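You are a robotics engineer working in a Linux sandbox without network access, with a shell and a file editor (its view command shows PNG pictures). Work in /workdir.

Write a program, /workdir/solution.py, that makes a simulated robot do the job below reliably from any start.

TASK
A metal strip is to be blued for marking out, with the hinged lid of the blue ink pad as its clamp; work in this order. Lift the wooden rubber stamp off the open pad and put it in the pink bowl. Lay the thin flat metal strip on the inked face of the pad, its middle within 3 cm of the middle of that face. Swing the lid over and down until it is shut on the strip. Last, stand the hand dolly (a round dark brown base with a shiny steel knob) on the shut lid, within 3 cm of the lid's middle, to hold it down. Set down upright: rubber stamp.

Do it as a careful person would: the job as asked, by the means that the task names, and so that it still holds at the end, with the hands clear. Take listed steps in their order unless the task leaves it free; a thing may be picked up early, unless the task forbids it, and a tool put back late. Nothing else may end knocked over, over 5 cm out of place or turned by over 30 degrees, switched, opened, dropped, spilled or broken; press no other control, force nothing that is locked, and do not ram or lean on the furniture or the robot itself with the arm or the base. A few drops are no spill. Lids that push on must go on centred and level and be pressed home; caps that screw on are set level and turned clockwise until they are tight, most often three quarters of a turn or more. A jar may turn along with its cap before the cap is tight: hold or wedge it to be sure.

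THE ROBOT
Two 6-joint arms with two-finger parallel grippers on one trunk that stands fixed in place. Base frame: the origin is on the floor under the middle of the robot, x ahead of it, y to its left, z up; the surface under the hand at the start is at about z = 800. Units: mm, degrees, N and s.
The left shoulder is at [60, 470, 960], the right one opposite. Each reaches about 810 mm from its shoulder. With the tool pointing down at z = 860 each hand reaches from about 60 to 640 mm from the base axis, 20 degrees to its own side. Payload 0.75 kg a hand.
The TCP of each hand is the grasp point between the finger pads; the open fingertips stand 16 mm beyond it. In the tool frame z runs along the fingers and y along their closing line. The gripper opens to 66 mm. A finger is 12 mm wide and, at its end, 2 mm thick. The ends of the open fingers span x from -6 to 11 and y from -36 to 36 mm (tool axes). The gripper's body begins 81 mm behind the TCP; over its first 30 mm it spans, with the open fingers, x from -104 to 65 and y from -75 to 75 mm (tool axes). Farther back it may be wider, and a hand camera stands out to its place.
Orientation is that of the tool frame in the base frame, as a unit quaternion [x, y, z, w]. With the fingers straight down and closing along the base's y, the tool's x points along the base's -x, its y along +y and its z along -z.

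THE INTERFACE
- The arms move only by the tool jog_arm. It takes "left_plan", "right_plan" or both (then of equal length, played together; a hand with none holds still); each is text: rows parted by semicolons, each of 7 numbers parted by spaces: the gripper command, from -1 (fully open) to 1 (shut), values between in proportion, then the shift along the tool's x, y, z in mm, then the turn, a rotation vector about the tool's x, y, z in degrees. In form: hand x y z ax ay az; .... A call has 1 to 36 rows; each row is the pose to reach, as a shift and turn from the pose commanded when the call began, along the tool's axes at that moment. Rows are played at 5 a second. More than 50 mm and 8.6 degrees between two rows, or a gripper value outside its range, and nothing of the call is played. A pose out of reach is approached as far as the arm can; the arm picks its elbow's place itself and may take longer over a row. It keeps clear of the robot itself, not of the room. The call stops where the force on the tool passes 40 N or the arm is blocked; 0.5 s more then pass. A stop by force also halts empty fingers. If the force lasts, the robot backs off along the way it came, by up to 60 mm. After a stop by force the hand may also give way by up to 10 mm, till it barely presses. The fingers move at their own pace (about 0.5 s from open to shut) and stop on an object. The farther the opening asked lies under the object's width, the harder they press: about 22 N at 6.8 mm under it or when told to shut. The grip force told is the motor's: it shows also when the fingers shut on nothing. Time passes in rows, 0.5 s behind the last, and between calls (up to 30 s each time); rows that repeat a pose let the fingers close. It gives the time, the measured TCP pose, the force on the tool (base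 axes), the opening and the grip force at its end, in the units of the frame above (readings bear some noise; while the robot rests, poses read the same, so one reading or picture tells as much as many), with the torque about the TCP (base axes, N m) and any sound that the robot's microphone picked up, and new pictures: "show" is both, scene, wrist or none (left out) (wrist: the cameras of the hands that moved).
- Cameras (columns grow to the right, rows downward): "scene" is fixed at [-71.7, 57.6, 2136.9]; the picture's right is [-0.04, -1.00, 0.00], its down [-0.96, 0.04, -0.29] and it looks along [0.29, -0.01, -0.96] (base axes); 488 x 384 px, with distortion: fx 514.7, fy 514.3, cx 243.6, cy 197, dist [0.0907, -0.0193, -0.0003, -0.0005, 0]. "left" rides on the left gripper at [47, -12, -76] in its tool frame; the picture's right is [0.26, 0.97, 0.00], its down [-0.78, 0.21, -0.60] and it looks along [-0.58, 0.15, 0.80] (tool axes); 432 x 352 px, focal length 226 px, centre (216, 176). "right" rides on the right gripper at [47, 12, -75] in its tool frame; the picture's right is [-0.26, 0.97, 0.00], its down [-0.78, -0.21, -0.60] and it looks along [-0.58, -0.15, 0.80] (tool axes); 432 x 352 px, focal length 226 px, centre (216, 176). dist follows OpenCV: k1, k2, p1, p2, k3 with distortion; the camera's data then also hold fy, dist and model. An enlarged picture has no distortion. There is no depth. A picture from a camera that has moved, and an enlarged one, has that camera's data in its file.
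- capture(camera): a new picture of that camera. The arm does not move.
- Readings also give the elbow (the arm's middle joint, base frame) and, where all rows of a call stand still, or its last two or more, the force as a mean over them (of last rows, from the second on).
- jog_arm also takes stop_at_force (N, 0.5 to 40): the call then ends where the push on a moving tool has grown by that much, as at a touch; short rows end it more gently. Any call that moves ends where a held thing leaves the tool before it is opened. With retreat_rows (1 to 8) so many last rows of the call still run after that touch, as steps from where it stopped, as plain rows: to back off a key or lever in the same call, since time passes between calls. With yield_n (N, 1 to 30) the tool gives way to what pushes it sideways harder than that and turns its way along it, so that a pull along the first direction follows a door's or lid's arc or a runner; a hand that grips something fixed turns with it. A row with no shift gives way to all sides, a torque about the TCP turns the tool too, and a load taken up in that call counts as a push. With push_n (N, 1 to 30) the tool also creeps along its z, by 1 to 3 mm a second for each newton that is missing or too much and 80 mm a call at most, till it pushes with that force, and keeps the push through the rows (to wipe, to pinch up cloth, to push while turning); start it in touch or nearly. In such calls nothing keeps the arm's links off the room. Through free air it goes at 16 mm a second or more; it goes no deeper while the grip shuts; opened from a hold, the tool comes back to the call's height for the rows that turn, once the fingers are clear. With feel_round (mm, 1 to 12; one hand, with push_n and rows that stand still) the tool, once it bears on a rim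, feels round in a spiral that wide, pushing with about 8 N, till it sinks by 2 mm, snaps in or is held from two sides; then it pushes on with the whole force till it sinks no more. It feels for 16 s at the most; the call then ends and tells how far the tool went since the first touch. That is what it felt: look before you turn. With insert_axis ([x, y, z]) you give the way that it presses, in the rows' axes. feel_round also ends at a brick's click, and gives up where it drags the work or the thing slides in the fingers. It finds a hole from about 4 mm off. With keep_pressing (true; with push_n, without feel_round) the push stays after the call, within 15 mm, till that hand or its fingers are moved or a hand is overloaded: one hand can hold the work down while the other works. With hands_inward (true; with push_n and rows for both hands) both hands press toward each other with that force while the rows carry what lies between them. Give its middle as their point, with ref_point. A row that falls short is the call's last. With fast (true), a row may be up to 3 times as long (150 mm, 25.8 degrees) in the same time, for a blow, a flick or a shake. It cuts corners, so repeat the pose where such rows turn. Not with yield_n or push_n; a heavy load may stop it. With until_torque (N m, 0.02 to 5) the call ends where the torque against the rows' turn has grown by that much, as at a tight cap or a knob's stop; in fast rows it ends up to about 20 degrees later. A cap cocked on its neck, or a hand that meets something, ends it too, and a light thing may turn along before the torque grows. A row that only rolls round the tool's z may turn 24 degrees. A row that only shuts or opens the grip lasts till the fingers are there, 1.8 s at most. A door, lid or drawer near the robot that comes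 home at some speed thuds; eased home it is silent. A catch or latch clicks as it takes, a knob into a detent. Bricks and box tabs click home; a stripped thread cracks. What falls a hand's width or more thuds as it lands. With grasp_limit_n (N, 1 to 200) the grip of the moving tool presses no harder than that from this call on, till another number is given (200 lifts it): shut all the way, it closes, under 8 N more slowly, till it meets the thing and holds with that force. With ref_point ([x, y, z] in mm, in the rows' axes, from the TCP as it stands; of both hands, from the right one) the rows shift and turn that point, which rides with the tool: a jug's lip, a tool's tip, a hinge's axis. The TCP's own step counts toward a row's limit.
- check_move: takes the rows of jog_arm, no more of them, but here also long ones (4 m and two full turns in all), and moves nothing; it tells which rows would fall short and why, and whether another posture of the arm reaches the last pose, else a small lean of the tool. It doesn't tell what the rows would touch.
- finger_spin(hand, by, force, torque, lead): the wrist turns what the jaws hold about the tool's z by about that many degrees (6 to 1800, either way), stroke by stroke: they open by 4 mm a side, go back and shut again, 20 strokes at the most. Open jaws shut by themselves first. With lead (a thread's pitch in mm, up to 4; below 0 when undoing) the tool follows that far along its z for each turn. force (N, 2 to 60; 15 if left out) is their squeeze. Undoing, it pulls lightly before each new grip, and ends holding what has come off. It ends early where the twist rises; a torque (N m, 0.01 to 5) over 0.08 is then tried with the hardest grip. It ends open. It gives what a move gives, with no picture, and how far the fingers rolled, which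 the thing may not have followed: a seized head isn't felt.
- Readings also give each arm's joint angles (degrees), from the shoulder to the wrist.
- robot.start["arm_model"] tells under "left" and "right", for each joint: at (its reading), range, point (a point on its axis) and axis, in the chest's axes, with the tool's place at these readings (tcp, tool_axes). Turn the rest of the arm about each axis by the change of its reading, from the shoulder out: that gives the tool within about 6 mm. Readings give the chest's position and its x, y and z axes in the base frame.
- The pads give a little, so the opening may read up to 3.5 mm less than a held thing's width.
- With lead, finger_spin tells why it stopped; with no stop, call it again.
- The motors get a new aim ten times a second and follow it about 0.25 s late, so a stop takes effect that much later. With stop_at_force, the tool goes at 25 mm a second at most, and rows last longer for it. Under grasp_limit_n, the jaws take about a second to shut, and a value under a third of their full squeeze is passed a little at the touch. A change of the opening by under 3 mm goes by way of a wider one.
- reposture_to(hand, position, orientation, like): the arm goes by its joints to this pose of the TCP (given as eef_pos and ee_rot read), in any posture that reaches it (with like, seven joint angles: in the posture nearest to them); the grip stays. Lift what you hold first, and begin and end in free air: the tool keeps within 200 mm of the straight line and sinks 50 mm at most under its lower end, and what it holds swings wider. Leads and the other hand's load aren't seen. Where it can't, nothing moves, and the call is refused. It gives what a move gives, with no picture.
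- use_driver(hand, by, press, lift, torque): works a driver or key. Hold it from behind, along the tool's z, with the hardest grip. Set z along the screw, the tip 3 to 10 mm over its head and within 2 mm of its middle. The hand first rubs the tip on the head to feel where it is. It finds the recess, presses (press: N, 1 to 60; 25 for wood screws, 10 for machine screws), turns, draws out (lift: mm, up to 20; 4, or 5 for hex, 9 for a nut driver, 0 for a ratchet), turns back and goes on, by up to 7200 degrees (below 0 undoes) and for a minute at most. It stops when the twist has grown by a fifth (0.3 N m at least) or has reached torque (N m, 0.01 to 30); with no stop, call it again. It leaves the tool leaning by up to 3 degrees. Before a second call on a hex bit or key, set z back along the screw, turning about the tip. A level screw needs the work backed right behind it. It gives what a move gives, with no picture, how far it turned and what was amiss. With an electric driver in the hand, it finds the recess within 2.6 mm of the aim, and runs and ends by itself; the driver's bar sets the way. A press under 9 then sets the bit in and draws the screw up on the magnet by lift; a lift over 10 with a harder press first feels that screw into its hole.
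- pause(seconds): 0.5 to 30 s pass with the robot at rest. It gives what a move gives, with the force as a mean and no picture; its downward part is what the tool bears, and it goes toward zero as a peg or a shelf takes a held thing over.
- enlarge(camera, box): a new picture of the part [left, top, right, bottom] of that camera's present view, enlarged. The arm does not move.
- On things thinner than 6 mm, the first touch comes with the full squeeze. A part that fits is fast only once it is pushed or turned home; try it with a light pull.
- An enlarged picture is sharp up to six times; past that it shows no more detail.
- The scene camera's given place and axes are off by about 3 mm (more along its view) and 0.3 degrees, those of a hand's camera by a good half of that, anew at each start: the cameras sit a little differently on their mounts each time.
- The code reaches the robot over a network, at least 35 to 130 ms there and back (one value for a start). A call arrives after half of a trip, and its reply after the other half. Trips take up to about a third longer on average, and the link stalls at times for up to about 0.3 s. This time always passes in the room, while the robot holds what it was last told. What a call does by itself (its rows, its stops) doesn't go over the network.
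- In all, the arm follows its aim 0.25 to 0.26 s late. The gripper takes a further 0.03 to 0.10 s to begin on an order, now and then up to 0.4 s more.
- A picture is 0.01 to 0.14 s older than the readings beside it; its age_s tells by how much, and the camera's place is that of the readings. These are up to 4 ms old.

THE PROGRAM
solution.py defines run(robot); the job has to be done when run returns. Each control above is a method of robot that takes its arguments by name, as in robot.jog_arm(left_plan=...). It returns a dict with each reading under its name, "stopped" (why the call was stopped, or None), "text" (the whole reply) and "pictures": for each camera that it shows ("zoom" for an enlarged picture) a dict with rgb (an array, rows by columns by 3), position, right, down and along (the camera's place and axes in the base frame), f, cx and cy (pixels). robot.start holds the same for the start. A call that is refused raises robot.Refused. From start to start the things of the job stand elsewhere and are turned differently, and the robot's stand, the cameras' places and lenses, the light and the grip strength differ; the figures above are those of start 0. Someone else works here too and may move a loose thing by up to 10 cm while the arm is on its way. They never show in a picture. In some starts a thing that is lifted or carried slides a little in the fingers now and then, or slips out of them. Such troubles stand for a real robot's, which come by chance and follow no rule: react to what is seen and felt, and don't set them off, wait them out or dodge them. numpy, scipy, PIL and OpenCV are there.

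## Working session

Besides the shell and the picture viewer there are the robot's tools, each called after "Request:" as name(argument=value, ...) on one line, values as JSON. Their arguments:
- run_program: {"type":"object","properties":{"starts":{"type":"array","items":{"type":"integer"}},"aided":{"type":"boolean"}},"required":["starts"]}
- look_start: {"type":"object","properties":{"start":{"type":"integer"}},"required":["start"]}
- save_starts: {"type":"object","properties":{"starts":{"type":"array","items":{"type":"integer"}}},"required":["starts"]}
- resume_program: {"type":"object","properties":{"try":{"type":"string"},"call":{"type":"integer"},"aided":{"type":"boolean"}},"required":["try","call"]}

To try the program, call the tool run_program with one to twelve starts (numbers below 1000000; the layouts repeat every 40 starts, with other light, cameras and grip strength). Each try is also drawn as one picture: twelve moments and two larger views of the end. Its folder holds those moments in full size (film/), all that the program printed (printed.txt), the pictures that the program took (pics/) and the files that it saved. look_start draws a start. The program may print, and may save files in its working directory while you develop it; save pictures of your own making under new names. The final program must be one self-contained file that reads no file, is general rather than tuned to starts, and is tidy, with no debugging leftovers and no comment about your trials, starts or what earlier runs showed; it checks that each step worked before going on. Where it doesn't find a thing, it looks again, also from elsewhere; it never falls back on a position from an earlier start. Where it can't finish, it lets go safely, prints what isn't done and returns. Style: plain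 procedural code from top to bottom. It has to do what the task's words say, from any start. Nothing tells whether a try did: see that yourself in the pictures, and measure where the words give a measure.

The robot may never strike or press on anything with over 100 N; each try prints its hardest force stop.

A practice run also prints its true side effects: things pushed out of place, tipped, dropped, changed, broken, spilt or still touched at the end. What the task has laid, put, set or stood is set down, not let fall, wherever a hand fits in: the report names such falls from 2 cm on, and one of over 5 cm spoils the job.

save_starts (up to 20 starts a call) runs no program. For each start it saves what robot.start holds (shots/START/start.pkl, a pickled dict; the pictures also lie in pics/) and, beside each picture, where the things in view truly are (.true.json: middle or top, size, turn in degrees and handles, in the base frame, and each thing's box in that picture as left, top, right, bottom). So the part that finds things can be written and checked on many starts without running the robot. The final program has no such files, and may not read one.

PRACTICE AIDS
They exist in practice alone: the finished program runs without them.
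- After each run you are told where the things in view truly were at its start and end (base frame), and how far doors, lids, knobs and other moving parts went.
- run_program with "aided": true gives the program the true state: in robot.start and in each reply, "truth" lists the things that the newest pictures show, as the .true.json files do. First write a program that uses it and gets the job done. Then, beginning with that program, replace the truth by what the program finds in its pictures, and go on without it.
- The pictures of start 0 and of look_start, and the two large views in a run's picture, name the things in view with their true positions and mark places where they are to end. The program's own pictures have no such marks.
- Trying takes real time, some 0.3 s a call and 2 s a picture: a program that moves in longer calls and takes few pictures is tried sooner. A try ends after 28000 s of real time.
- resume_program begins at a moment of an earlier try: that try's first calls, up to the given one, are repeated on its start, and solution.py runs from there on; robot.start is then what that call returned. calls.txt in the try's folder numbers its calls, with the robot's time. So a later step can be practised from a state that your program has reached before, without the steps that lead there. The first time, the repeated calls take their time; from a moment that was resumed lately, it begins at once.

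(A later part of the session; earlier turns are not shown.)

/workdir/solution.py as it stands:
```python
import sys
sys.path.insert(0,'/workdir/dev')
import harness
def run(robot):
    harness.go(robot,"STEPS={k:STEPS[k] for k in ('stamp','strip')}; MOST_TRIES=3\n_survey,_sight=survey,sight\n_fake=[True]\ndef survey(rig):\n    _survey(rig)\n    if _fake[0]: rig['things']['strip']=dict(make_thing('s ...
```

```bash
cd /workdir && sed -n 1,340p src/3_job*
```

```text
# ---------------------------------------------------------------- looking

KINDS = ("pad", "bowl", "stamp", "strip", "dolly")
FACE, LID_TOP, BOWL_FLOOR = 13.0, HINGE[2] + LID_THICK, 4.0
SURE_MATCH, GOOD_MATCH, FAIR_MATCH = 0.7, 0.6, 0.45


def take_view(rig, camera):
    view = make_view(rig["robot"].capture(camera=camera)["pictures"][camera], rig["tint"].get(camera))
    rig["tint"].setdefault(camera, view["tint"])
    return view


def close_view(rig, wide, place):
    """An enlarged scene picture of the table around a place; its grain goes into the map."""
    height, width = wide["rgb"].shape[:2]
    half = min(190 * wide["f"][0] / np.linalg.norm(place - wide["p"]), height / 2) * np.array([width / height, 1])
    middle = np.clip(project(wide, place), half, [width, height] - half)
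    reply = rig["robot"].enlarge(camera="scene", box=[int(value) for value in (*(middle - half), *(middle + half))])
    view = make_view(reply["pictures"]["zoom"], wide["tint"])
    grain, valid = grain_seen(view)
    rig["map"][valid] = grain[valid]
    return view


def foot_height(rig, thing):
    """The height of the surface on which the thing rests."""
    pad, bowl = rig["things"].get("pad"), rig["things"].get("bowl")
    if thing["kind"] in ("pad", "bowl"):
        return TABLE
    middle = thing["p"] + thing["R"] @ GRIP_POINT[thing["kind"]] / 3
    ahead, aside, _ = (middle - pad["p"]) @ pad["R"] if pad else (np.inf, np.inf, 0)
    if abs(aside) < 55 and -36 < ahead < (110 if pad["lid"] > 155 else 36):
        return TABLE + (FACE if pad["lid"] > 30 else LID_TOP)
    if bowl and flat_distance(middle, bowl["p"]) < 60:
        return TABLE + BOWL_FLOOR
    return TABLE


def refit(rig, view, thing):
    """Fit the thing anew, resting on whatever is under it."""
    return fit(view, resting(thing, foot_height(rig, thing)), slack_of(thing, 10))


def survey(rig):
    """Park the hands and find the things with the scene camera."""
    for hand in HANDS:
        park(rig, hand)
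    rig["wide"], closer = take_view(rig, "scene"), []
    held = [rig[hand]["held"]["kind"] for hand in HANDS if rig[hand]["held"]]
    for kind in KINDS:
        before = rig["things"].pop(kind, None)
        if kind in held or kind == "strip" and rig["things"].get("pad", {"lid": 180})["lid"] < 75:
            continue
        thing = search(rig["wide"], kind, before)
        if thing["match"]:
            thing = refit(rig, rig["wide"], thing)
            view = next((view for view in closer if in_picture(view, project(view, thing["p"]), 95)), None)
            if view is None:
                view = close_view(rig, rig["wide"], thing["p"])
                closer.append(view)
            thing = refit(rig, view, thing)
            fell = kind in rig["fell"]
            if (fell or thing["match"] < 0.8) and (other := search(view, kind, before, fell))["match"]:
                thing = max(thing, refit(rig, view, other), key=lambda thing: thing["match"])
            note("  scene", kind, thing["p"], heading(thing["R"][:, 0]), thing["lid"], thing["match"], *([thing["R"][:, 2] * 100] if tilt_of(thing) > 5 else []))
            if thing["match"] > GOOD_MATCH:
                rig["things"][kind] = thing


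def hand_view(rig, hand):
    """A picture from the hand's camera. Where the grain tells its true place, the arm's errors are learnt from it."""
    arm, angles, view = rig[hand], read_angles(rig, hand), take_view(rig, hand)
    p, R = read_pose(rig, hand)
    lever, axes = view["p"] - p, view["R"]
    fingers = finger_points(rig["now"][hand + "_width"])
    view["fingers"] = [planes_of((fingers[fingers[:, 1] * side > 0] @ R.T - lever) @ axes) - [0, 0, 0, 1]
                       for side in (-1, 1)]
    shift, twist = correction(arm, angles)
    tilts = [(0, 0)] if arm["errors"].any() else [(0, 0), (4, 0), (-4, 0), (0, 4), (0, -4)]
    for tilt in tilts:
        guess = turn([*tilt, 0]) @ twist
        located = locate_camera(rig["map"], dict(view, p=p + shift + guess @ lever, R=guess @ axes))
        if located:
            twist = located["R"] @ axes.T
            learn_errors(arm, angles, located["p"] - twist @ lever - p, twist)
            break
    note("  locate", hand, located and located["support"], correction(arm, angles)[0] - shift, correction(arm, angles)[0], turn_of(correction(arm, angles)[1]))
    shift, twist = correction(arm, angles)
    return dict(located or dict(view, p=p + shift + twist @ lever, R=twist @ axes), located=bool(located))


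def other_views(rig):
    """Enlarged parts of the whole table, then views of it from each hand."""
    for x in (300, 600):
        for y in (0, 280, -280):
            yield close_view(rig, rig["wide"], np.array([x, y, TABLE]))
    for hand, side in zip(HANDS, (1, -1)):
        for x, y, azimuth in ((520, 300, -80), (230, 180, -15)):
            move(rig, hand, [(np.array([x, y * side, TABLE + 230]), tool_axes(azimuth * side, 0))], 35)
            yield hand_view(rig, hand)
        park(rig, hand)


def look_around(rig, kind):
    """Look again, and from elsewhere, for a thing of which the survey is not sure."""
    for view in other_views(rig):
        thing, known = search(view, kind, rig["things"].get(kind)), rig["things"].get(kind, {"match": GOOD_MATCH})
        thing = refit(rig, view, thing) if thing["match"] else thing
        note("  around", kind, thing.get("p"), thing["match"])
        if thing["match"] > known["match"]:
            rig["things"][kind] = thing
            if thing["match"] > SURE_MATCH:
                break
    for hand in HANDS:
        park(rig, hand)


def sight(view, thing, any_lid=False):
    """The thing as the hand's camera sees it near its expected place, or None."""
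    slack = slack_of(thing, 8, 1.5 if view["located"] else 3)
    slacks = [slack, [3, 3, 12, 8, 8, 8, 0]] if tilt_of(thing) > 10 else [slack]
    starts = [dict(thing, lid=lid) for lid in range(0, 171, 15) if any_lid] + [thing]
    start = max((fit(view, start, slack, (8, 5, 3)) for start in starts), key=lambda thing: thing["match"])
    seen = max((fit(view, dict(thing, lid=start["lid"]), slack, reaches) for slack in slacks
                for reaches in ((8, 5, 3, 2, 2), (28, 16, 8, 5, 3, 2))), key=lambda thing: thing["match"])
    note("  sight", thing["kind"], seen["p"] - thing["p"], turn_of(seen["R"] @ thing["R"].T), seen["match"], *([thing["lid"], seen["lid"]] if thing["kind"] == "pad" else []))
    moved = np.linalg.norm(seen["p"] - thing["p"])
    return seen if seen["match"] > (FAIR_MATCH if moved < 6 else GOOD_MATCH) and moved < 25 else None


def approach(rig, hand, pose):
    """Come to a pose from above, stopping on the way to locate the hand where its camera sees the table."""
    p, R = pose
    to_upright = swing_to(R[:, 2], -UP)
    above = raised((p, turn(unit(to_upright) * max(0.0, np.linalg.norm(to_upright) - 32)) @ R),
                   max(0.0, TABLE + 150 - p[2]))
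    inward = unit((rig[hand]["shoulder"] - p) * [1, 1, 0])
    above = min(((above[0] + inward * back, above[1]) for back in range(0, 160, 10)),
                key=lambda pose: strain(rig[hand], [pose]))
    rig[hand]["opening"] = OPEN
    if not move(rig, hand, [above], 30):
        return False
    hand_view(rig, hand)
    start = tool_pose(rig, hand)
    path = clear_path(obstacles(rig), gripper_points(OPEN), [start] + route(rig[hand], start, pose, 15))
    return settle(rig, hand, path[-1], 5, 20, path[1:-1])


# ---------------------------------------------------------------- planning grips

def shyness(rig, task, R):
    """A cost for tool axes like those with which the same task has failed."""
    return 20 * sum(task == other and np.linalg.norm(turn_of(R @ axes.T)) < 20 for other, axes in rig["failed"])


def holding_pose(thing, held):
    """The tool's pose in which the thing lies as held, that is, as given in tool axes."""
    R = thing["R"] @ held["R"].T
    return thing["p"] - R @ held["p"], R


def in_tool(thing, pose):
    return dict(thing, p=(thing["p"] - pose[0]) @ pose[1], R=pose[1].T @ thing["R"])


def from_tool(held, pose):
    return dict(held, p=pose[0] + pose[1] @ held["p"], R=pose[1] @ held["R"])


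def swung(held, share=1.0):
    """The held thing once it has swung this share of the way round its knob into line with the fingers."""
    swing, knob = turn(swing_to(held["R"][:, 2], -UP) * share), held["R"] @ GRIP_POINT[held["kind"]]
    return dict(held, p=held["p"] + knob - swing @ knob, R=swing @ held["R"])


def grips(rig, hand, thing):
    """Ways to grip the thing, as (cost, tool pose, width between the fingers)."""
    for lean in range(0, 58, 4):
        if thing["kind"] == "strip":
            for quarter, along in [(90, 0), (90, -10), (90, 10), (270, 0), (270, -10), (270, 10), (0, 0), (180, 0)]:
                R = tool_axes(heading(thing["R"][:, 0]) + quarter, lean)
                point = thing["p"] + thing["R"][:, 1] * along - R @ [2.5 + min(lean / 6, 3), 0, TIP]
                point[2] = thing["p"][2] - (R @ TIP_CORNER)[2]
                yield (lean + abs(along), (point, R), 16.0) if quarter % 180 else (lean + 25, (point, R), 50.0)
            continue
        knob, width = thing["p"] + thing["R"] @ GRIP_POINT[thing["kind"]], KNOB_WIDTH[thing["kind"]]
        for aside in (0, -20, 20, -45, 45):
            R = tool_axes(azimuth_to(rig, hand, knob) + aside, lean)
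            if tilt_of(thing) < 10:
                yield lean + abs(aside) / 3, (knob - R @ [2.5, 0, 4], R), width
                continue
            across = unit(np.cross(thing["R"][:, 2], R[:, 2]))
            for y in (across, -across) if abs(across[2]) < 0.35 else ():
                R = np.c_[np.cross(y, R[:, 2]), y, R[:, 2]]
                for shallower in (0, 5):
                    yield lean + 100 * abs(y[2]) + 4 * shallower, (knob - R @ [2.5, 0, 6 + shallower], R), width


def goal_on(base, kind):
    """Where a thing is to rest on the bowl or the pad."""
    return base["p"] + base["R"][:, 2] * {"stamp": BOWL_FLOOR, "strip": FACE, "dolly": LID_TOP}[kind]


def spare_room(held, R, pad):
    """How much nearer to a pad's front edge a strip, held with the tool's axes at R, could safely lie."""
    if not pad or held["kind"] != "strip":
        return 0.0
    return 20 - np.abs(points_of(dict(held, p=np.zeros(3))) @ R.T @ pad["R"][:, 0]).max()


def put_pose(held, R, goal, pad=None):
    """The tool's pose with axes R that rests the held thing on the goal; on a pad's face, away from its lid."""
    thing, room = from_tool(held, (np.zeros(3), R)), spare_room(held, R, pad)
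    if room > 0:
        goal = goal - pad["R"][:, 0] * min(room, 5)
    return goal - np.r_[thing["p"][:2], points_of(thing)[:, 2].min()], R


def plan_put(rig, hand, held, width, goal, pad=None):
    """The tool's axes that suit the arm best for setting the held thing down upright at the goal."""
    bodies = obstacles(rig, [held["kind"], pad and "pad"])
    level, points = held["R"].T, gripper_points(width + RELEASE[held["kind"]])
    tips, price = ((0, 6, 12, 18, 24), 1.5) if held["kind"] == "strip" else ((0, -3, 3, -6, 6), 6)
    choices = sorted((abs(aside) / 5 + abs(tip) * price, aside, tip)
                     for aside in (0, -20, 20, -40, 40, -65, 65, -100, 100, -140, 140) for tip in tips)
    best = None
    for cost, aside, tip in choices:
        if best and best["cost"] <= cost:
            break
        R = turn(UP * (azimuth_to(rig, hand, goal) + aside - facing(level))) @ level @ turn([0, -tip, 0])
        pose = put_pose(held, R, goal, pad)
        cost += strain(rig[hand], [pose, raised(pose, HOVER[held["kind"]])]) + 2.5 * max(0.0, -spare_room(held, R, pad))
        if np.isfinite(cost):
            best = cheapest([best, {"cost": cost + crowding(clearance(bodies, points, pose)), "R": R}])
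    return best


def plan_carry(rig, thing, goal, pad=None):
    """The hand and the grip that carry the thing to the goal with the least trouble, or None."""
    kind = thing["kind"]
    bodies = obstacles(rig, [kind, foot_height(rig, thing) > TABLE + BOWL_FLOOR and "pad"])
    if tilt_of(thing) > 10:
        bodies.append(body_of(parts_of(thing)[0][1]))
    choices = [(cost + strain(rig[hand], [pose, backed(pose, 70), raised(pose, 40)]) + shyness(rig, kind, pose[1]),
                hand, pose, width) for hand in HANDS for cost, pose, width in grips(rig, hand, thing)]
    best = None
    for cost, hand, pose, width in sorted(choices, key=lambda choice: choice[0]):
        if cost >= (best["cost"] if best else np.inf):
            break
        extra, opening = min((price + crowding(min(clearance(bodies, gripper_points(opening), backed(pose, back))
                                                   for back in (0, 20, 45))), opening)
                             for price, opening in ((0, min(OPEN, width + 26)), (12, width + 14), (40, width + 8)))
        cost += extra
        held = in_tool(thing, pose)
        carried = swung(held) if tilt_of(thing) > 10 else held
        put = cost < (best["cost"] if best else np.inf) and plan_put(rig, hand, carried, width, goal, pad)
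        if put:
            best = cheapest([best, {"cost": cost + put["cost"], "hand": hand, "held": held, "width": width,
                                    "opening": opening, "goal": goal,
                                    "left": from_tool(carried, put_pose(carried, put["R"], goal, pad))}])
    return best


def free_spots(rig, view, near):
    """Places with bare table all around them, the nearest first."""
    grid = level_grid(MAP_CORNER, WORK_SIZE, 5, TABLE)
    bare = sample(view["is"]["wood"] + view["is"]["orange"] * 0.5, project(view, grid)) > 0.3
    room = 5 * cv2.distanceTransform(cv2.medianBlur(bare.astype(np.uint8), 3), cv2.DIST_L2, 3)
    spots = grid[::8, ::8][room[::8, ::8] > 60]
    return sorted((spot for spot in spots if all(flat_distance(spot, thing["p"]) > 75
                                                 for thing in rig["things"].values())),
                  key=lambda spot: flat_distance(spot, near))


def plan_relay(rig, thing, goal, pad):
    """A first carry to a free spot from which a second one reaches the goal."""
    plans = []
    for spot in free_spots(rig, rig["wide"], np.array([400.0, 0.0]))[:8]:
        first = plan_carry(rig, thing, spot)
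        second = first and plan_carry(rig, first["left"], goal, pad)
        if second:
            plans.append(dict(first, cost=first["cost"] + second["cost"] / 2 + 30, relay=True))
    return cheapest(plans)


# ---------------------------------------------------------------- picking and placing

KNOB_WIDTH = {"stamp": 28.0, "dolly": 36.0}
RELEASE = {"stamp": 22.0, "strip": 7.0, "dolly": 22.0}
HOVER = {"stamp": 60.0, "strip": 35.0, "dolly": 30.0}
BASE = {"stamp": "bowl", "strip": "pad", "dolly": "pad"}


def pick(rig, thing, plan):
    """Grip a thing, correcting by the hand's camera on the way down. True if the fingers hold it."""
    hand, hover = plan["hand"], 10 if thing["kind"] == "strip" else 0
    note("pick", thing["kind"], hand, plan["cost"], "z", holding_pose(thing, plan["held"])[1][:, 2] * 100, plan["width"], plan["opening"], plan["goal"])
    if not approach(rig, hand, backed(holding_pose(thing, plan["held"]), 70)):
        return False
    thing = first = sight(hand_view(rig, hand), thing)
    rig[hand]["opening"] = plan["opening"]
    for attempt in range(4):
        if not thing:
            return False
        pose = raised(holding_pose(thing, plan["held"]), hover)
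        miss = pose[0] - tool_pose(rig, hand)[0]
        if np.hypot(*miss[:2]) < 2.5 and abs(miss[2]) < 4 or attempt == 3:
            break
        if not settle(rig, hand, pose, 2, 10):
            return False
        thing = sight(hand_view(rig, hand), first)
    note("  miss", miss)
    if hover:
        touch_down(rig, hand, 20)
    width = set_fingers(rig, hand, 0.0, 4)
    note("  width", width, rig["now"][hand + "_gripper_force"])
    held = in_tool(thing, tool_pose(rig, hand))
    held.update(p=held["p"] * [1, 0, 1] + plan["held"]["p"] * [0, 1, 0], width=width)
    if thing["kind"] == "strip" and 0.8 < width < 5:
        # The strip has flipped onto its edge. Set down with the hand rolled aside, it will fall flat.
        rig[hand]["held"] = dict(held, R=turn([30 if hand == "left" else -30, 0, 0]) @ held["R"])
    elif -6 < width - plan["width"] < 4:
        rig[hand]["held"] = held
    return rig[hand]["held"] is not None


def still_holds(rig, hand):
    """Whether the fingers' opening says that the thing is still between them."""
    arm = rig[hand]
    if arm["held"] and rig["now"][hand + "_width"] < arm["held"]["width"] / 4:
        rig["fell"].add(arm["held"]["kind"])
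        arm["held"] = None
    return arm["held"] is not None


def check_hold(rig, hand, view):
    """Measure how the thing now sits in the fingers. True if it is still there."""
```

```bash
cd /workdir && sed -n 341,660p src/3_job*
```

```text
    if not still_holds(rig, hand):
        note("  LOST")
        return False
    arm, pose = rig[hand], tool_pose(rig, hand)
    seen = fit(view, from_tool(arm["held"], pose), [4, 4, 4, 6, 6, 6, 0], (12, 8, 5, 3, 2))
    note("  hold", in_tool(seen, pose)["p"] + in_tool(seen, pose)["R"] @ GRIP_POINT[seen["kind"]], turn_of(in_tool(seen, pose)["R"] @ arm["held"]["R"].T), seen["match"], rig["now"][hand + "_width"])
    if seen["match"] > GOOD_MATCH:
        arm["held"] = in_tool(seen, pose)
    return True


def load_points(held):
    """Points on the gripper and on what it holds, in tool axes."""
    load = points_of(held)
    return np.vstack([gripper_points(held["width"]), load, (load + np.roll(load, 1, 0)) / 2])


def lift_off(rig, hand):
    """Raise the held thing a little and draw it back from under whatever overhangs it."""
    pose, held = raised(tool_pose(rig, hand), 10), rig[hand]["held"]
    bodies, points = obstacles(rig, [held["kind"], "pad"]), load_points(held)
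    end = max((backed(pose, back) for back in (10, 25, 40, 55)),
              key=lambda end: min(14, *(clearance(bodies, points, raised(end, rise)) for rise in range(0, 100, 10))))
    move(rig, hand, [pose, end], 8)


def let_hang(rig, hand, spot):
    """Take a toppled thing by its knob to above a spot and ease the grip until it swings upright."""
    arm, start = rig[hand], tool_pose(rig, hand)
    stages = [swung(arm["held"], share) for share in np.linspace(0, 1, 9)]
    place, axes = spot + UP * (20 + GRIP_POINT[arm["held"]["kind"]][2]), turn(swing_to(start[1][:, 2], -UP)) @ start[1]
    _, end = min((strain(arm, [(place, turn(UP * yaw) @ axes)]) + abs(yaw) / 30, yaw) for yaw in range(-165, 181, 15))
    path = [start] + route(arm, start, (place, turn(UP * end) @ axes), 15)
    points = np.vstack([load_points(held) for held in stages[::4]])
    move(rig, hand, clear_path(obstacles(rig, [arm["held"]["kind"]]), points, path), 12)
    for force in (14, 8, 5, 3, 2, 1):
        if not jog(rig, hand, [(0.0, np.zeros(3), np.zeros(3))] * 15, grasp_limit_n=force):
            break
        view, pose = hand_view(rig, hand), tool_pose(rig, hand)
        seen = max((fit(view, from_tool(held, pose), [3, 3, 3, 6, 6, 6, 0], (12, 8, 5, 3, 2)) for held in stages),
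                   key=lambda thing: thing["match"])
        note("  hang", force, tilt_of(seen), seen["match"], rig["now"][hand + "_width"], TRUTH(seen["kind"]))
        arm["held"] = in_tool(seen, pose)
        if seen["match"] > FAIR_MATCH and tilt_of(seen) < 15:
            break
    jog(rig, hand, [(0.0, np.zeros(3), np.zeros(3))] * 4, grasp_limit_n=200)


def carry_to(rig, hand, goal, pad):
    """Carry the held thing to above the goal, keeping it low. Returns the hand's view if it gets there with it."""
    held, start = rig[hand]["held"], tool_pose(rig, hand)
    put, bodies = plan_put(rig, hand, held, held["width"], goal, pad), obstacles(rig, [held["kind"]])
    if not put:
        return None
    above = raised(put_pose(held, put["R"], goal, pad), HOVER[held["kind"]])
    path = detour(rig[hand], bodies, start, above, put_pose(held, put["R"], UP * (TABLE + 22))[0][2])
    arrived = move(rig, hand, clear_path(bodies, load_points(held), path), 20)
    view = hand_view(rig, hand)
    return view if check_hold(rig, hand, view) and arrived else None


def set_down(rig, hand, goal, pad):
    """Lower the held thing onto the goal. True if it comes to rest there."""
    held = rig[hand]["held"]
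    put = plan_put(rig, hand, held, held["width"], goal, pad)
    pose = put_pose(held, put["R"] if put else tool_pose(rig, hand)[1], goal, pad)
    settle(rig, hand, raised(pose, 8), 3, 10, [(np.r_[pose[0][:2], tool_pose(rig, hand)[0][2]], pose[1])])
    touched = still_holds(rig, hand) and touch_down(rig, hand, tool_pose(rig, hand)[0][2] - pose[0][2] + 14)
    miss = tool_pose(rig, hand)[0] - pose[0]
    note("  touch", touched, miss, "tilt", tilt_of(from_tool(held, tool_pose(rig, hand))))
    return touched and still_holds(rig, hand) and np.hypot(*miss[:2]) < 12 and miss[2] < 12


def let_go(rig, hand, extra):
    """Open the fingers a little and draw the hand back."""
    set_fingers(rig, hand, min(OPEN, rig["now"][hand + "_width"] + extra), 4)
    move(rig, hand, [stand_off(tool_pose(rig, hand), 60)], 12)
    rig[hand].update(opening=OPEN, held=None)


def deliver(rig, hand, kind):
    """Set the held thing down on its base, looking for that anew if it isn't seen there. True if it rests on it."""
    before = None
    for _ in range(3):
        base, held = rig["things"].get(BASE[kind]), rig[hand]["held"]
        if not base or not held or not plan_put(rig, hand, held, held["width"], goal_on(base, kind), base):
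            break
        view = carry_to(rig, hand, goal_on(base, kind), base)
        unmoved = before and flat_distance(base["p"], before["p"]) < 5
        seen, before = view and (sight(view, base) or unmoved and base), base
        if seen and set_down(rig, hand, goal_on(seen, kind), seen):
            rig["fell"].discard(kind)
            return True
        if still_holds(rig, hand):
            survey(rig)
            check_hold(rig, hand, hand_view(rig, hand))
    return False


def put_aside(rig, hand, wished=()):
    """Set the held thing down on a wished spot, else on a free one nearby, else right under the hand."""
    held, tries = rig[hand]["held"], 0
    for spot in [*wished, *free_spots(rig, rig["wide"], tool_pose(rig, hand)[0])] if held else ():
        if tries < 3 and still_holds(rig, hand) and plan_put(rig, hand, held, held["width"], spot):
            tries += 1
            if carry_to(rig, hand, spot, None) and set_down(rig, hand, spot, None):
                return
    if still_holds(rig, hand):
        touch_down(rig, hand, 250)


def bring(rig, kind):
    """One try at bringing a thing to its base, or to where the other hand can take it over."""
    thing, base = rig["things"][kind], rig["things"][BASE[kind]]
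    plan = plan_carry(rig, thing, goal_on(base, kind), base)
    if not plan or plan["cost"] > 80 or tilt_of(thing) > 10:
        relay = plan_relay(rig, thing, goal_on(base, kind), base)
        plan = relay if relay and tilt_of(thing) > 10 else cheapest([plan, relay])
    if not plan:
        return
    hand = plan["hand"]
    if pick(rig, thing, plan):
        lift_off(rig, hand)
        if tilt_of(thing) > 10:
            let_hang(rig, hand, plan["goal"])
        check_hold(rig, hand, hand_view(rig, hand))
        if plan.get("relay"):
            put_aside(rig, hand, [plan["goal"]])
        elif not deliver(rig, hand, kind):
            put_aside(rig, hand)
    else:
        rig["failed"].append((kind, holding_pose(thing, plan["held"])[1]))
    let_go(rig, hand, RELEASE[kind])


# ---------------------------------------------------------------- the lid

UPRIGHT, AJAR, SHUT = 100.0, 45.0, 8.0
TAB = np.array([-LID_LENGTH - TAB_LENGTH, 0.0, LID_THICK])


def slope_of(pad, direction):
    """The angle of the lid at which it is parallel to a direction that points down along it."""
    local = direction @ pad["R"]
    return np.degrees(np.arctan2(-local[2], local[0]))


def hook_path(pad, R):
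    """Poses in which the open fingers straddle the lid's tab, and the far one draws the lid upright.

    That finger rises along the tab as it goes; a level pull would drag the light pad over the table.
    """
    parallel = slope_of(pad, R[:, 2])
    along, outward = (pad["R"] @ turn([0, parallel, 0])).T[[0, 2]]
    tip = R @ [2.5, OPEN / 2 * np.sign(R[:, 1] @ outward), TIP]
    across = np.radians(np.clip(pad["lid"] - parallel, 10, 90))
    overlap = np.clip(((OPEN - 3) * np.cos(across) - LID_THICK - 3) / np.sin(across), 10, 26)
    overlap = min(overlap, (on_lid(pad, TAB)[2] - TABLE - 6) / -along[2])
    swing = np.clip(pad["lid"] - 85, 15, 35)
    stages = [(0, -20, 12), (0, 4, 10), (0, overlap, 3), (swing / 2, (overlap + 9) / 2, 0), (swing, 9, 0)]
    return [(on_lid(pad, TAB, pad["lid"] - by) + along * past + outward * gap - tip, R) for by, past, gap in stages]


def push_pose(pad, R, angle, overlap, gap):
    """The pose in which the shut fingers reach overlap mm past the lid's tab, gap mm off it."""
    flank = R @ [-FLANK, 0, 1]
    parallel = slope_of(pad, flank)
    along = turn([0, min(angle - parallel, 0), 0]) @ (flank @ pad["R"])
    outward = turn([0, min(angle, parallel), 0]) @ UP
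    return on_lid(pad, TAB, angle) + pad["R"] @ (along * overlap + outward * gap) - R @ TIP_CORNER, R


def push_path(pad, R):
    """Poses in which the shut fingers get behind the lid's tab and follow it down to just above the pad."""
    behind = [push_pose(pad, R, pad["lid"], 18, gap) for gap in (16, 4)]
    return [stand_off(behind[0], 25), *behind] + [
        push_pose(pad, R, pad["lid"] * (1 - share) + min(5, pad["lid"]) * share, 16 + 10 * share, 0)
        for share in np.linspace(0.1, 1, 10)]


def plan_lid(rig):
    """The hand and the tool's axes for the next stroke, with the fingers as steep as the arm allows."""
    pad, bodies = rig["things"]["pad"], obstacles(rig, ["pad", "lid", "strip"])
    hooking = pad["lid"] > UPRIGHT
    choices = []
    for hand in HANDS:
        for lean in range(0, 64, 4):
            for aside in range(-96, 97, 12) if lean else [0]:
                z = tool_axes(azimuth_to(rig, hand, pad["p"]) + aside, lean)[:, 2]
                square = unit(np.cross(pad["R"][:, 1], z))
                if hooking:
                    cost = 2 * max(0.0, pad["lid"] - 40 - slope_of(pad, z)) + lean ** 2 / 70
                    choices += [(cost, hand, np.c_[np.cross(y, z), y, z]) for y in (square, -square)]
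                else:
                    cost = max(0.0, 90 - slope_of(pad, z)) / 2 + lean ** 2 / 70
                    choices.append((cost, hand, np.c_[square, np.cross(z, square), z]))
    best, stroke, points = None, hook_path if hooking else push_path, gripper_points(OPEN if hooking else 0)
    for cost, hand, R in sorted(choices, key=lambda choice: choice[0]):
        if best and best["cost"] <= cost:
            break
        path = stroke(pad, R)
        cost += strain(rig[hand], path[:3] + path[:2:-3]) + shyness(rig, "lid", R)
        if np.isfinite(cost):
            cost += crowding(min(clearance(bodies, points, pose) for pose in path[::2]))
            best = cheapest([best, {"cost": cost, "hand": hand, "R": R, "stroke": stroke}])
    return best


def face_lid(rig):
    """Plan a stroke and bring its hand near; plan anew if that hand sees the lid at another angle."""
    for _ in range(3):
        plan, pad = plan_lid(rig), rig["things"]["pad"]
        if not plan:
            break
        hand, start = plan["hand"], backed(plan["stroke"](pad, plan["R"])[0], 50)
        note("lid", plan["stroke"].__name__, hand, plan["cost"], "z", plan["R"][:, 2] * 100, "x", plan["R"][:, 0] * 100, slope_of(pad, plan["R"][:, 2]), TRUTH())
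        seen = approach(rig, hand, start) and sight(hand_view(rig, hand), pad, any_lid=True)
        if not seen:
            rig["failed"].append(("lid", plan["R"]))
            break
        rig["things"]["pad"] = seen
        if abs(seen["lid"] - pad["lid"]) < 10:
            return plan
        park(rig, hand)
    return None


def swing_lid(rig):
    """One stroke toward shutting the lid: hook it upright, or push it down from there."""
    plan = face_lid(rig)
    if not plan:
        return
    pad, hand, R, stroke = rig["things"]["pad"], plan["hand"], plan["R"], plan["stroke"]
    pushing = stroke is push_path
    if pushing:
        set_fingers(rig, hand, 0.0)
    path = stroke(pad, R)
    went = settle(rig, hand, path[1], 2.5, 10, path[:1])
    if went:
        path = stroke(sight(hand_view(rig, hand), pad) or pad, R)
        went = settle(rig, hand, path[2], 1.5, 4) and move(rig, hand, path[3:], 4 if pushing else 2.5)
    pressed = went and pushing and touch_down(rig, hand, 18)
    note("  end", went, pressed, tool_pose(rig, hand)[0] - path[-1][0], TRUTH())
    if not went:
        rig["failed"].append(("lid", R))
    move(rig, hand, [(stand_off if pushing else backed)(tool_pose(rig, hand), 50)], 12)
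    rig[hand]["opening"] = OPEN
    if pressed:
        set_fingers(rig, hand, OPEN)
        seen = sight(hand_view(rig, hand), dict(pad, lid=0.0), any_lid=True)
        rig["done"]["lid"] = not seen or seen["lid"] < SHUT


# ---------------------------------------------------------------- the job

MOST_TRIES = 12
STEPS = {"stamp": "the stamp does not stand in the bowl", "strip": "the strip does not lie on the pad",
         "lid": "the lid is not shut", "dolly": "the dolly does not stand on the lid"}


def steps_left(rig):
    """The steps that are not done, in their order. Where a thing is out of sight, its last verdict stands."""
    pad, bowl, stamp, strip, dolly = (rig["things"].get(kind) for kind in KINDS)
    done = rig["done"]
    if stamp and bowl:
        done["stamp"] = flat_distance(stamp["p"], bowl["p"]) < 30 and tilt_of(stamp) < 10
    if strip and pad:
        margin = 4 if done.get("strip") else 0
        corners = np.abs((points_of(strip) - pad["p"]) @ pad["R"])[:, :2]
        done["strip"] = flat_distance(strip["p"], pad["p"]) < 22 + margin and (corners - margin < (35, 54)).all()
    if pad:
        weighted = dolly and flat_distance(dolly["p"], pad["p"]) < 45
        done["lid"] = done.get("lid") and (pad["lid"] < AJAR or weighted)
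    if dolly and pad:
        done["dolly"] = flat_distance(dolly["p"], pad["p"]) < 20 and tilt_of(dolly) < 10
    return [step for step in STEPS if not done.get(step) or step in rig["fell"]]


def try_step(rig, step):
    """Make sure of the things that the step needs, have one go at it and look at the outcome."""
    needed = ["pad"] if step == "lid" else [BASE[step], step]
    for kind in needed:
        if rig["things"].get(kind, {"match": 0})["match"] < SURE_MATCH:
            look_around(rig, kind)
    if step not in steps_left(rig):
        return
    if all(kind in rig["things"] for kind in needed):
        if step == "lid":
            swing_lid(rig)
        else:
            bring(rig, step)
    survey(rig)


def free_hands(rig):
    """Set down whatever is held and take both hands out of the way."""
    for hand in HANDS:
        if rig[hand]["held"]:
            put_aside(rig, hand)
            let_go(rig, hand, 10)
        park(rig, hand)


def run(robot):
    rig = make_rig(robot)
    tries = dict.fromkeys(STEPS, 0)
    survey(rig)
    while (left := steps_left(rig)) and tries[left[0]] < MOST_TRIES:
        tries[left[0]] += 1
        note("STEP", left[0], tries[left[0]], "clock", rig["now"]["clock"])
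        try:
            try_step(rig, left[0])
        except robot.Refused as refusal:
            print("A call was refused:", refusal)
            free_hands(rig)
            survey(rig)
        if tries[left[0]] > MOST_TRIES / 2:
            rig["fell"].discard(left[0])
    for step in left:
        print("Not done:", STEPS[step])
```

```bash
cd /workdir && cat dev/use.sh dev/x_drop.py dev/build.py && dev/use.sh "DROPS={'stamp':(0,1),'dolly':(0.5,1)}" x_drop.py && cat solution.py
```

```text
#!/bin/bash
# use.sh 'python prefix' [extra file]: make solution.py a dev stub
python3 - "$1" "$2" <<'PY'
import sys
extra=sys.argv[1]+'\n'+(open('/workdir/dev/'+sys.argv[2]).read() if sys.argv[2] else '')
open('/workdir/solution.py','w').write("import sys\nsys.path.insert(0,'/workdir/dev')\nimport harness\ndef run(robot):\n    harness.go(robot,%r)\n"%extra)
PY
# practice only: let the thing go at a chosen share of its first carry
import os,re
_n=int(re.search(r'start(\d+)',os.getcwd()).group(1))
_rng=np.random.default_rng(_n)
_drop={k:_rng.uniform(*r) for k,r in DROPS.items()}
_armed=[None]
_carry,_jog=carry_to,jog
def carry_to(rig,hand,goal,pad):
    k=rig[hand]['held']['kind']
    _armed[0]=_drop.pop(k,None)
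    r=_carry(rig,hand,goal,pad); _armed[0]=None
    return r
def jog(rig,hand,rows,**o):
    if _armed[0] is None: return _jog(rig,hand,rows,**o)
    f,_armed[0]=_armed[0],None
    k=max(1,int(round(f*len(rows)))); w=min(66,rig['now'][hand+'_width']+30)
    rows=(rows+[rows[-1]]*2)[:min(36,k+2)]
    rows=[(w if i>=k else a,b,c) for i,(a,b,c) in enumerate(rows)]
    kind=rig[hand]['held']['kind']
    _jog(rig,hand,rows); _jog(rig,hand,[(w,np.zeros(3),np.zeros(3))]*3)
    p,R=tool_pose(rig,hand)
    _jog(rig,hand,[(w,np.array([0,0,-40.]),np.zeros(3)),(w,np.array([0,0,-60.]),np.zeros(3))]+[(0.0,np.array([0,0,-60.]),np.zeros(3))]*4)
    print('DROP',kind,round(f,2),np.round(p),TRUTH(kind))
    return False
import ast,glob,re,sys
src=''.join(open(f).read() for f in sorted(glob.glob('/workdir/src/[1-9]*.py')))
lines=[l for l in src.split('\n') if not l.strip().startswith('note(')]
src='\n'.join(lines)
tree=ast.parse(src)
out=sys.argv[1] if len(sys.argv)>1 else '/workdir/solution.py'
open(out,'w').write(src)
for i,l in enumerate(lines,1):
    if len(l)>120: print('long',i,len(l),l.strip()[:60])
    if 'note(' in l or 'TRUTH' in l: print('debug',i,l)
names=[n for n in ast.walk(tree) if isinstance(n,ast.Name)]
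loaded={n.id for n in names if isinstance(n.ctx,ast.Load)}
for n in tree.body:
    if isinstance(n,ast.FunctionDef):
        if n.name not in loaded and n.name!='run': print('unused function',n.name)
        st={m.id for m in ast.walk(n) if isinstance(m,ast.Name) and isinstance(m.ctx,ast.Store)}|{a.arg for a in n.args.args}
        ld={m.id for m in ast.walk(n) if isinstance(m,ast.Name) and isinstance(m.ctx,ast.Load)}
        for v in st-ld-{'_'}: print('unused local',n.name,v)
    elif isinstance(n,ast.Assign):
        for m in ast.walk(n):
            if isinstance(m,ast.Name) and isinstance(m.ctx,ast.Store) and m.id not in loaded: print('unused global',m.id)
import builtins
defined={n.name for n in ast.walk(tree) if isinstance(n,ast.FunctionDef)}|{n.id for n in names if isinstance(n.ctx,ast.Store)}|{a.arg for a in ast.walk(tree) if isinstance(a,ast.arg)}|{(a.asname or a.name) for a in ast.walk(tree) if isinstance(a,ast.alias)}|{h.name for h in ast.walk(tree) if isinstance(h,ast.ExceptHandler)}
print('undefined',loaded-defined-set(dir(builtins)))
print(len(lines),'lines')
import sys
sys.path.insert(0,'/workdir/dev')
import harness
def run(robot):
    harness.go(robot,"DROPS={'stamp':(0,1),'dolly':(0.5,1)}\n# practice only: let the thing go at a chosen share of its first carry\nimport os,re\n_n=int(re.search(r'start(\\d+)',os.getcwd()).group(1))\n_rng=np.random.default_rng(_n)\n_drop={k:_rng.uniform(*r) for k,r in DROPS.items()}\n_armed=[None]\n_carry,_jog=carry_to,jog\ndef carry_to(rig,hand,goal,pad):\n    k=rig[hand]['held']['kind']\n    _armed[0]=_drop.pop(k,None)\n    r=_carry(rig,hand,goal,pad); _armed[0]=None\n    return r\ndef jog(rig,hand,rows,**o):\n    if _armed[0] is None: return _jog(rig,hand,rows,**o)\n    f,_armed[0]=_armed[0],None\n    k=max(1,int(round(f*len(rows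)))); w=min(66,rig['now'][hand+'_width']+30)\n    rows=(rows+[rows[-1]]*2)[:min(36,k+2)]\n    rows=[(w if i>=k else a,b,c) for i,(a,b,c) in enumerate(rows)]\n    kind=rig[hand]['held']['kind']\n    _jog(rig,hand,rows); _jog(rig,hand,[(w,np.zeros(3),np.zeros(3))]*3)\n    p,R=tool_pose(rig,hand)\n    _jog(rig,hand,[(w,np.array([0,0,-40.]),np.zeros(3)),(w,np.array([0,0,-60.]),np.zeros(3))]+[(0.0,np.array([0,0,-60.]),np.zeros(3))]*4)\n    print('DROP',kind,round(f,2),np.round(p),TRUTH(kind))\n    return False\n")
```

Request:
run_program(starts=[223,201,230,231,232,233], aided=true)

```text
start 223: the program ran to its end; ended at 101 s after 85 calls; force stops 0; side effects: stamp tipped; stamp was dropped, not set down; rubber stamp was let fall 7 cm into its place; picture: runs/037_start223/film.png
truly, at the start (base frame, mm): rubber stamp middle [474.0, 50.0, 851.0], turned -90.0 degrees; pink bowl top [670.0, -169.0, 804.0], turned 107.0 degrees; aluminium offcut middle [555.0, 231.0, 801.0], turned -90.0 degrees; ink pad middle [484.0, 50.0, 806.0], turned -90.0 degrees; ink pad lid middle [545.0, 50.0, 841.0], turned to 120.6 degrees (shut 0.0, open 170.0); hand dolly middle [358.0, -161.0, 831.0], turned -118.0 degrees; wood chip middle [634.0, 220.0, 802.0], turned -90.0 degrees; pink bowl middle [670.0, -169.0, 828.0], turned 107.0 degrees
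truly, at the end (base frame, mm): rubber stamp middle [686.0, -167.0, 819.0], turned -122.0 degrees; pink bowl top [672.0, -167.0, 804.0], turned 106.0 degrees; aluminium offcut middle [555.0, 231.0, 801.0], turned -90.0 degrees; ink pad middle [485.0, 49.0, 806.0], turned -90.0 degrees; ink pad lid middle [546.0, 49.0, 840.0], turned to 120.9 degrees (shut 0.0, open 170.0); hand dolly middle [358.0, -161.0, 831.0], turned -118.0 degrees
truly, parts that move: ink pad lid turns from 0 (shut) to 170 (open) degrees: 120.6 at the start, 120.6 to 120.9 on the way, 120.9 at the end

start 201: the program ran to its end; ended at 312 s after 231 calls; force stops 0; side effects: stamp was dropped, not set down; rubber stamp was let fall 6 cm into its place; picture: runs/037_start201/film.png
truly, at the start (base frame, mm): rubber stamp middle [490.0, 113.0, 851.0], turned -90.0 degrees; pink bowl top [675.0, -192.0, 804.0], turned -113.0 degrees; aluminium offcut middle [499.0, 324.0, 801.0], turned -90.0 degrees; ink pad middle [500.0, 113.0, 806.0], turned -90.0 degrees; ink pad lid middle [561.0, 113.0, 841.0], turned to 120.6 degrees (shut 0.0, open 170.0); hand dolly middle [324.0, 5.0, 831.0], turned -7.0 degrees
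truly, at the end (base frame, mm): rubber stamp middle [678.0, -196.0, 842.0], turned -94.0 degrees; pink bowl top [675.0, -194.0, 804.0], turned -113.0 degrees; ink pad middle [501.0, 115.0, 806.0], turned -88.0 degrees; ink pad lid middle [500.0, 115.0, 817.0], turned to 0.7 degrees (shut 0.0, open 170.0); hand dolly middle [504.0, 113.0, 850.0], turned 97.0 degrees
truly, parts that move: ink pad lid turns from 0 (shut) to 170 (open) degrees: 120.6 at the start, 0.5 to 121.3 on the way, 0.7 at the end

start 230: the program ran to its end; ended at 314 s after 226 calls; force stops 0; side effects: none; picture: runs/037_start230/film.png
truly, at the start (base frame, mm): rubber stamp middle [326.0, 0.0, 851.0], turned -90.0 degrees; pink bowl top [551.0, -207.0, 804.0], turned -38.0 degrees; aluminium offcut middle [357.0, 292.0, 801.0], turned -90.0 degrees; ink pad middle [336.0, 0.0, 806.0], turned -90.0 degrees; ink pad lid middle [397.0, 0.0, 841.0], turned to 120.6 degrees (shut 0.0, open 170.0); hand dolly middle [275.0, -223.0, 831.0], turned 6.0 degrees; wood chip middle [486.0, 170.0, 802.0], turned -90.0 degrees; pink bowl middle [551.0, -207.0, 828.0], turned -38.0 degrees
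truly, at the end (base frame, mm): rubber stamp middle [549.0, -203.0, 842.0], turned -122.0 degrees; pink bowl top [551.0, -207.0, 804.0], turned -38.0 degrees; aluminium offcut middle [335.0, -3.0, 814.0], turned -61.0 degrees; ink pad middle [338.0, 2.0, 806.0], turned -90.0 degrees; ink pad lid middle [337.0, 2.0, 817.0], turned to 0.6 degrees (shut 0.0, open 170.0); hand dolly middle [338.0, 4.0, 850.0], turned 8.0 degrees; wood chip middle [486.0, 170.0, 802.0], turned -90.0 degrees
truly, parts that move: ink pad lid turns from 0 (shut) to 170 (open) degrees: 120.6 at the start, 0.3 to 122.5 on the way, 0.6 at the end

start 231: the program ran to its end; ended at 243 s after 186 calls; force stops 0; side effects: none; picture: runs/037_start231/film.png
truly, at the start (base frame, mm): rubber stamp middle [402.0, 100.0, 851.0], turned -90.0 degrees; pink bowl top [577.0, -52.0, 804.0], turned 39.0 degrees; aluminium offcut middle [298.0, 215.0, 801.0], turned -90.0 degrees; ink pad middle [412.0, 100.0, 806.0], turned -90.0 degrees; ink pad lid middle [473.0, 100.0, 841.0], turned to 120.6 degrees (shut 0.0, open 170.0); hand dolly middle [289.0, -100.0, 831.0], turned 127.0 degrees; pink bowl middle [577.0, -52.0, 828.0], turned 39.0 degrees; wood chip middle [562.0, 270.0, 802.0], turned -90.0 degrees
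truly, at the end (base frame, mm): rubber stamp middle [579.0, -52.0, 842.0], turned -64.0 degrees; pink bowl top [578.0, -52.0, 804.0], turned 39.0 degrees; ink pad middle [415.0, 101.0, 806.0], turned -90.0 degrees; ink pad lid middle [415.0, 101.0, 816.0], turned to 0.6 degrees (shut 0.0, open 170.0); hand dolly middle [416.0, 99.0, 850.0], turned 156.0 degrees; wood chip middle [562.0, 270.0, 802.0], turned -90.0 degrees
truly, parts that move: ink pad lid turns from 0 (shut) to 170 (open) degrees: 120.6 at the start, 0.3 to 121.9 on the way, 0.6 at the end

start 232: the program ran to its end; ended at 225 s after 177 calls; force stops 0; side effects: none; picture: runs/037_start232/film.png
truly, at the start (base frame, mm): rubber stamp middle [390.0, 12.0, 851.0], turned -90.0 degrees; pink bowl top [582.0, -150.0, 804.0], turned 148.0 degrees; aluminium offcut middle [509.0, 151.0, 801.0], turned -90.0 degrees; ink pad middle [400.0, 12.0, 806.0], turned -90.0 degrees; ink pad lid middle [461.0, 12.0, 841.0], turned to 120.6 degrees (shut 0.0, open 170.0); hand dolly middle [390.0, -124.0, 831.0], turned 180.0 degrees; wood chip middle [550.0, 182.0, 802.0], turned -90.0 degrees; pink bowl middle [582.0, -150.0, 828.0], turned 148.0 degrees
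truly, at the end (base frame, mm): rubber stamp middle [582.0, -149.0, 842.0], turned -114.0 degrees; ink pad middle [399.0, 15.0, 806.0], turned -90.0 degrees; ink pad lid middle [399.0, 15.0, 817.0], turned to 0.6 degrees (shut 0.0, open 170.0); hand dolly middle [398.0, 15.0, 850.0], turned -173.0 degrees; large loaf tin set middle [645.0, -500.0, 855.0], turned -90.0 degrees
truly, parts that move: ink pad lid turns from 0 (shut) to 170 (open) degrees: 120.6 at the start, 0.5 to 121.8 on the way, 0.6 at the end

start 233: the program ran to its end; ended at 244 s after 170 calls; force stops 0; side effects: none; picture: runs/037_start233/film.png
truly, at the start (base frame, mm): rubber stamp middle [282.0, 0.0, 851.0], turned -90.0 degrees; pink bowl top [372.0, -190.0, 804.0], turned -90.0 degrees; aluminium offcut middle [360.0, 144.0, 801.0], turned -90.0 degrees; ink pad middle [292.0, 0.0, 806.0], turned -90.0 degrees; ink pad lid middle [353.0, 0.0, 841.0], turned to 120.6 degrees (shut 0.0, open 170.0); hand dolly middle [239.0, -119.0, 831.0], turned 74.0 degrees; pink bowl middle [372.0, -190.0, 828.0], turned -90.0 degrees; wood chip middle [442.0, 170.0, 802.0], turned -90.0 degrees
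truly, at the end (base frame, mm): rubber stamp middle [371.0, -188.0, 842.0], turned -116.0 degrees; pink bowl top [372.0, -190.0, 804.0], turned -90.0 degrees; ink pad middle [289.0, -1.0, 806.0], turned -90.0 degrees; ink pad lid middle [288.0, -1.0, 817.0], turned to 0.6 degrees (shut 0.0, open 170.0); hand dolly middle [287.0, -2.0, 850.0], turned 76.0 degrees; pink bowl middle [372.0, -190.0, 828.0], turned -90.0 degrees; wood chip middle [442.0, 170.0, 802.0], turned -90.0 degrees; large loaf tin set middle [645.0, -550.0, 855.0], turned -90.0 degrees
truly, parts that move: ink pad lid turns from 0 (shut) to 170 (open) degrees: 120.6 at the start, 0.4 to 122.6 on the way, 0.6 at the end
```

```bash
cd /workdir && cut -c1-200 runs/037_start223/printed.txt | head -70; for s in 230 231 232 233; do grep -h "DROP\|STEP\|Not" runs/037_start$s/printed.txt | cut -c1-160; echo; done
```

```text
(no output)
```

View /workdir/runs/037_start223/film.png

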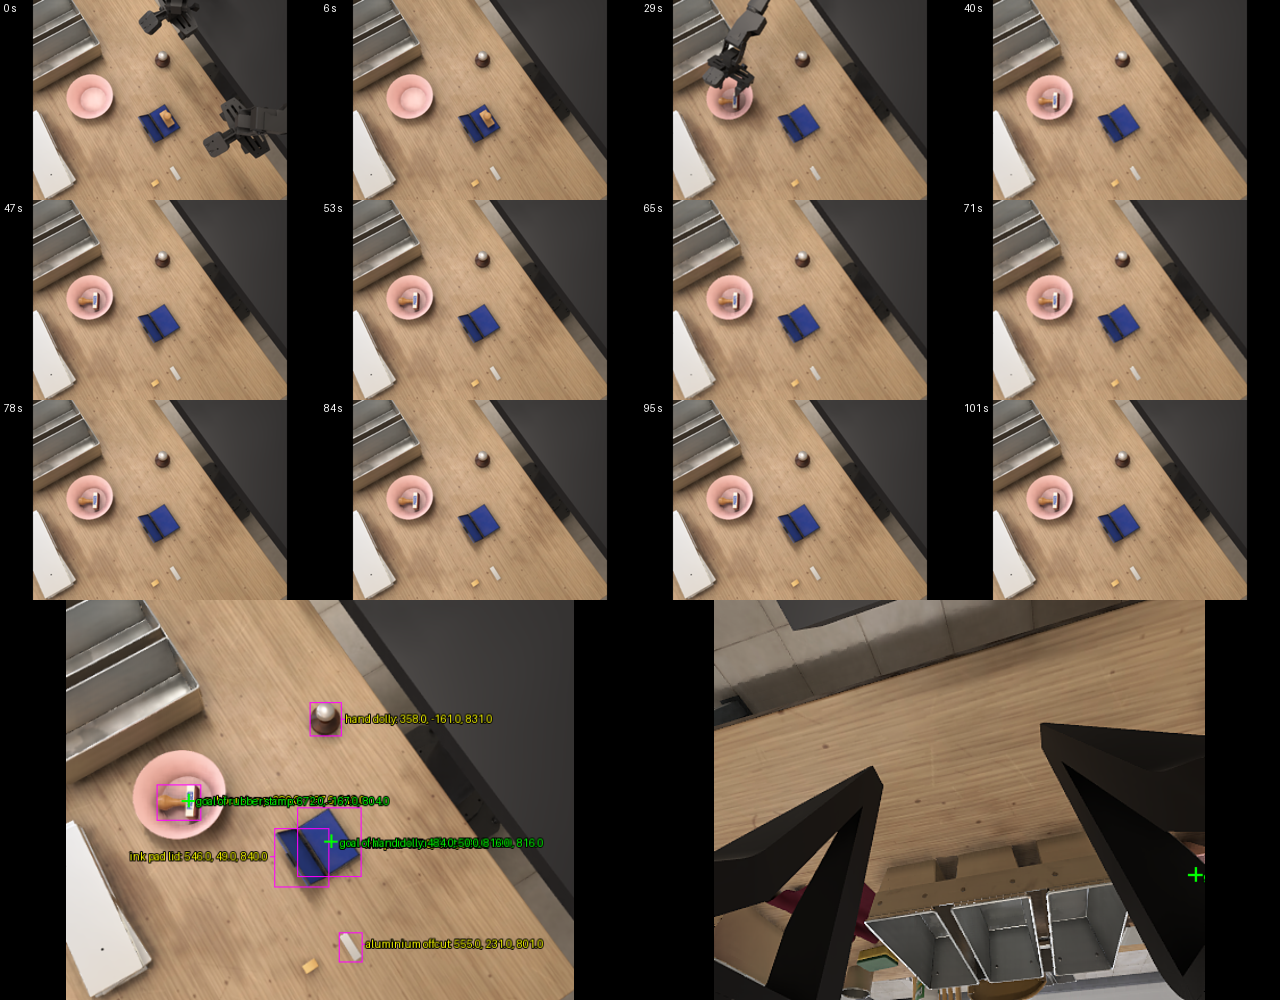

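```bash
cd /workdir && ls runs/037_start223 runs/037_start230; cat dev/harness.py; cat dev/sum.sh
```

```text
runs/037_start223:
all.py
calls.txt
debug.txt
film
film.png
log.pkl
pics
printed.txt
rec.pkl
solution.py

runs/037_start230:
all.py
calls.txt
debug.txt
film
film.png
log.pkl
pics
printed.txt
rec.pkl
solution.py
import pickle,io,contextlib,traceback,numpy as np,sys,os,re,glob
np.set_printoptions(suppress=True,linewidth=200)
class Spy:
    def __init__(s,r,first=None):
        s.r=r; s.start=r.start; s.Refused=r.Refused
        if 'arm_model' not in s.start: s.start={**first,**r.start}
        s.log=[('start',{},s.start)]
    def __getattr__(s,n):
        f=getattr(s.r,n)
        def g(**k):
            o=f(**k); s.log.append((n,k,o))
            if o.get('stopped'): print('!! stopped',len(s.log)-1,o['stopped'])
            for l in o['text'].split('\n'):
                if n=='jog_arm' and not l.startswith(('clock','left_','right_','chest')) and 'joints allow' not in l and not l.startswith(('stops so far','stopped in')): print('!!',len(s.log)-1,l[:170])
            return o
        return g
def truth(robot,kind=None):
    if 'truth' not in robot.start: return ''
    T=robot.capture(camera='scene')['truth']; T=T['things'] if isinstance(T,dict) and 'things' in T else T
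    if isinstance(T,dict): T=[t for v in T.values() for t in (v['things'] if isinstance(v,dict) else v)]
    T={t['name']:t for t in T}
    if kind:
        n=[k for k in T if {'stamp':'stamp','dolly':'dolly','strip':'offcut'}[kind] in k]
        return [(T[k].get('centre'),T[k].get('yaw'),T[k].get('tilt')) for k in n]
    a,b=T.get('ink pad',{}),T.get('ink pad lid',{})
    return a.get('centre'),a.get('yaw'),a.get('tilt'),b.get('now')
def record(ns,index,rec):
    """note every hand view's pose and every sighting, for offline tests"""
    def light(v): return {k:v[k] for k in ('p','R','fingers','located','tint')}
    hv,si,ch=ns['hand_view'],ns['sight'],ns['check_hold']
    def hand_view(rig,hand):
        cor=lambda:ns['correction'](rig[hand],ns['read_angles'](rig,hand)); before=cor()
        v=hv(rig,hand); v['index']=index()
        rec.append(dict(what='view',i=v['index'],hand=hand,view=light(v),before=before,after=cor(),things=dict(rig['things']),held=rig[hand].get('held'),tool=ns['tool_pose'](rig,hand))); return v
    def sight(view,thing,*a,**k):
        r=si(view,thing,*a,**k); rec.append(dict(what='sight',i=view['index'],view=light(view),thing=thing,seen=r)); return r
    ns.update(hand_view=hand_view,sight=sight)
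def go(robot,extra=None):
    first=None
    if 'arm_model' not in robot.start:
        n=re.search(r'start(\d+)',os.getcwd()).group(1)
        first=pickle.load(open(sorted(glob.glob(f'/workdir/runs/*_start{n}/log.pkl'))[-1],'rb'))[0][2]
    spy=Spy(robot,first); ns={'SPY':spy,'TRUTH':lambda k=None:truth(robot,k)}
    src=''.join(open(f).read() for f in sorted(glob.glob('/workdir/src/*.py')))
    open('all.py','w').write(src); rec=[]
    with open('debug.txt','w') as f, contextlib.redirect_stdout(f):
        try:
            exec(compile(src,'all.py','exec'),ns)
            record(ns,lambda:len(spy.log)-1,rec)
            if extra: exec(extra,ns)
            ns['run'](spy)
        except Exception: traceback.print_exc(file=f); traceback.print_exc(limit=-1)
    pickle.dump(spy.log,open('log.pkl','wb')); pickle.dump(rec,open('rec.pkl','wb'))
#!/bin/bash
for d in runs/$1*; do echo "== $d: $(grep STEP $d/debug.txt | awk '{printf "%s ", $2}')"; grep -h "^DROP\|^!!\|Not done\|Trace\|Error" $d/debug.txt | grep -v "thud" | cut -c1-130 | head -7; done
```

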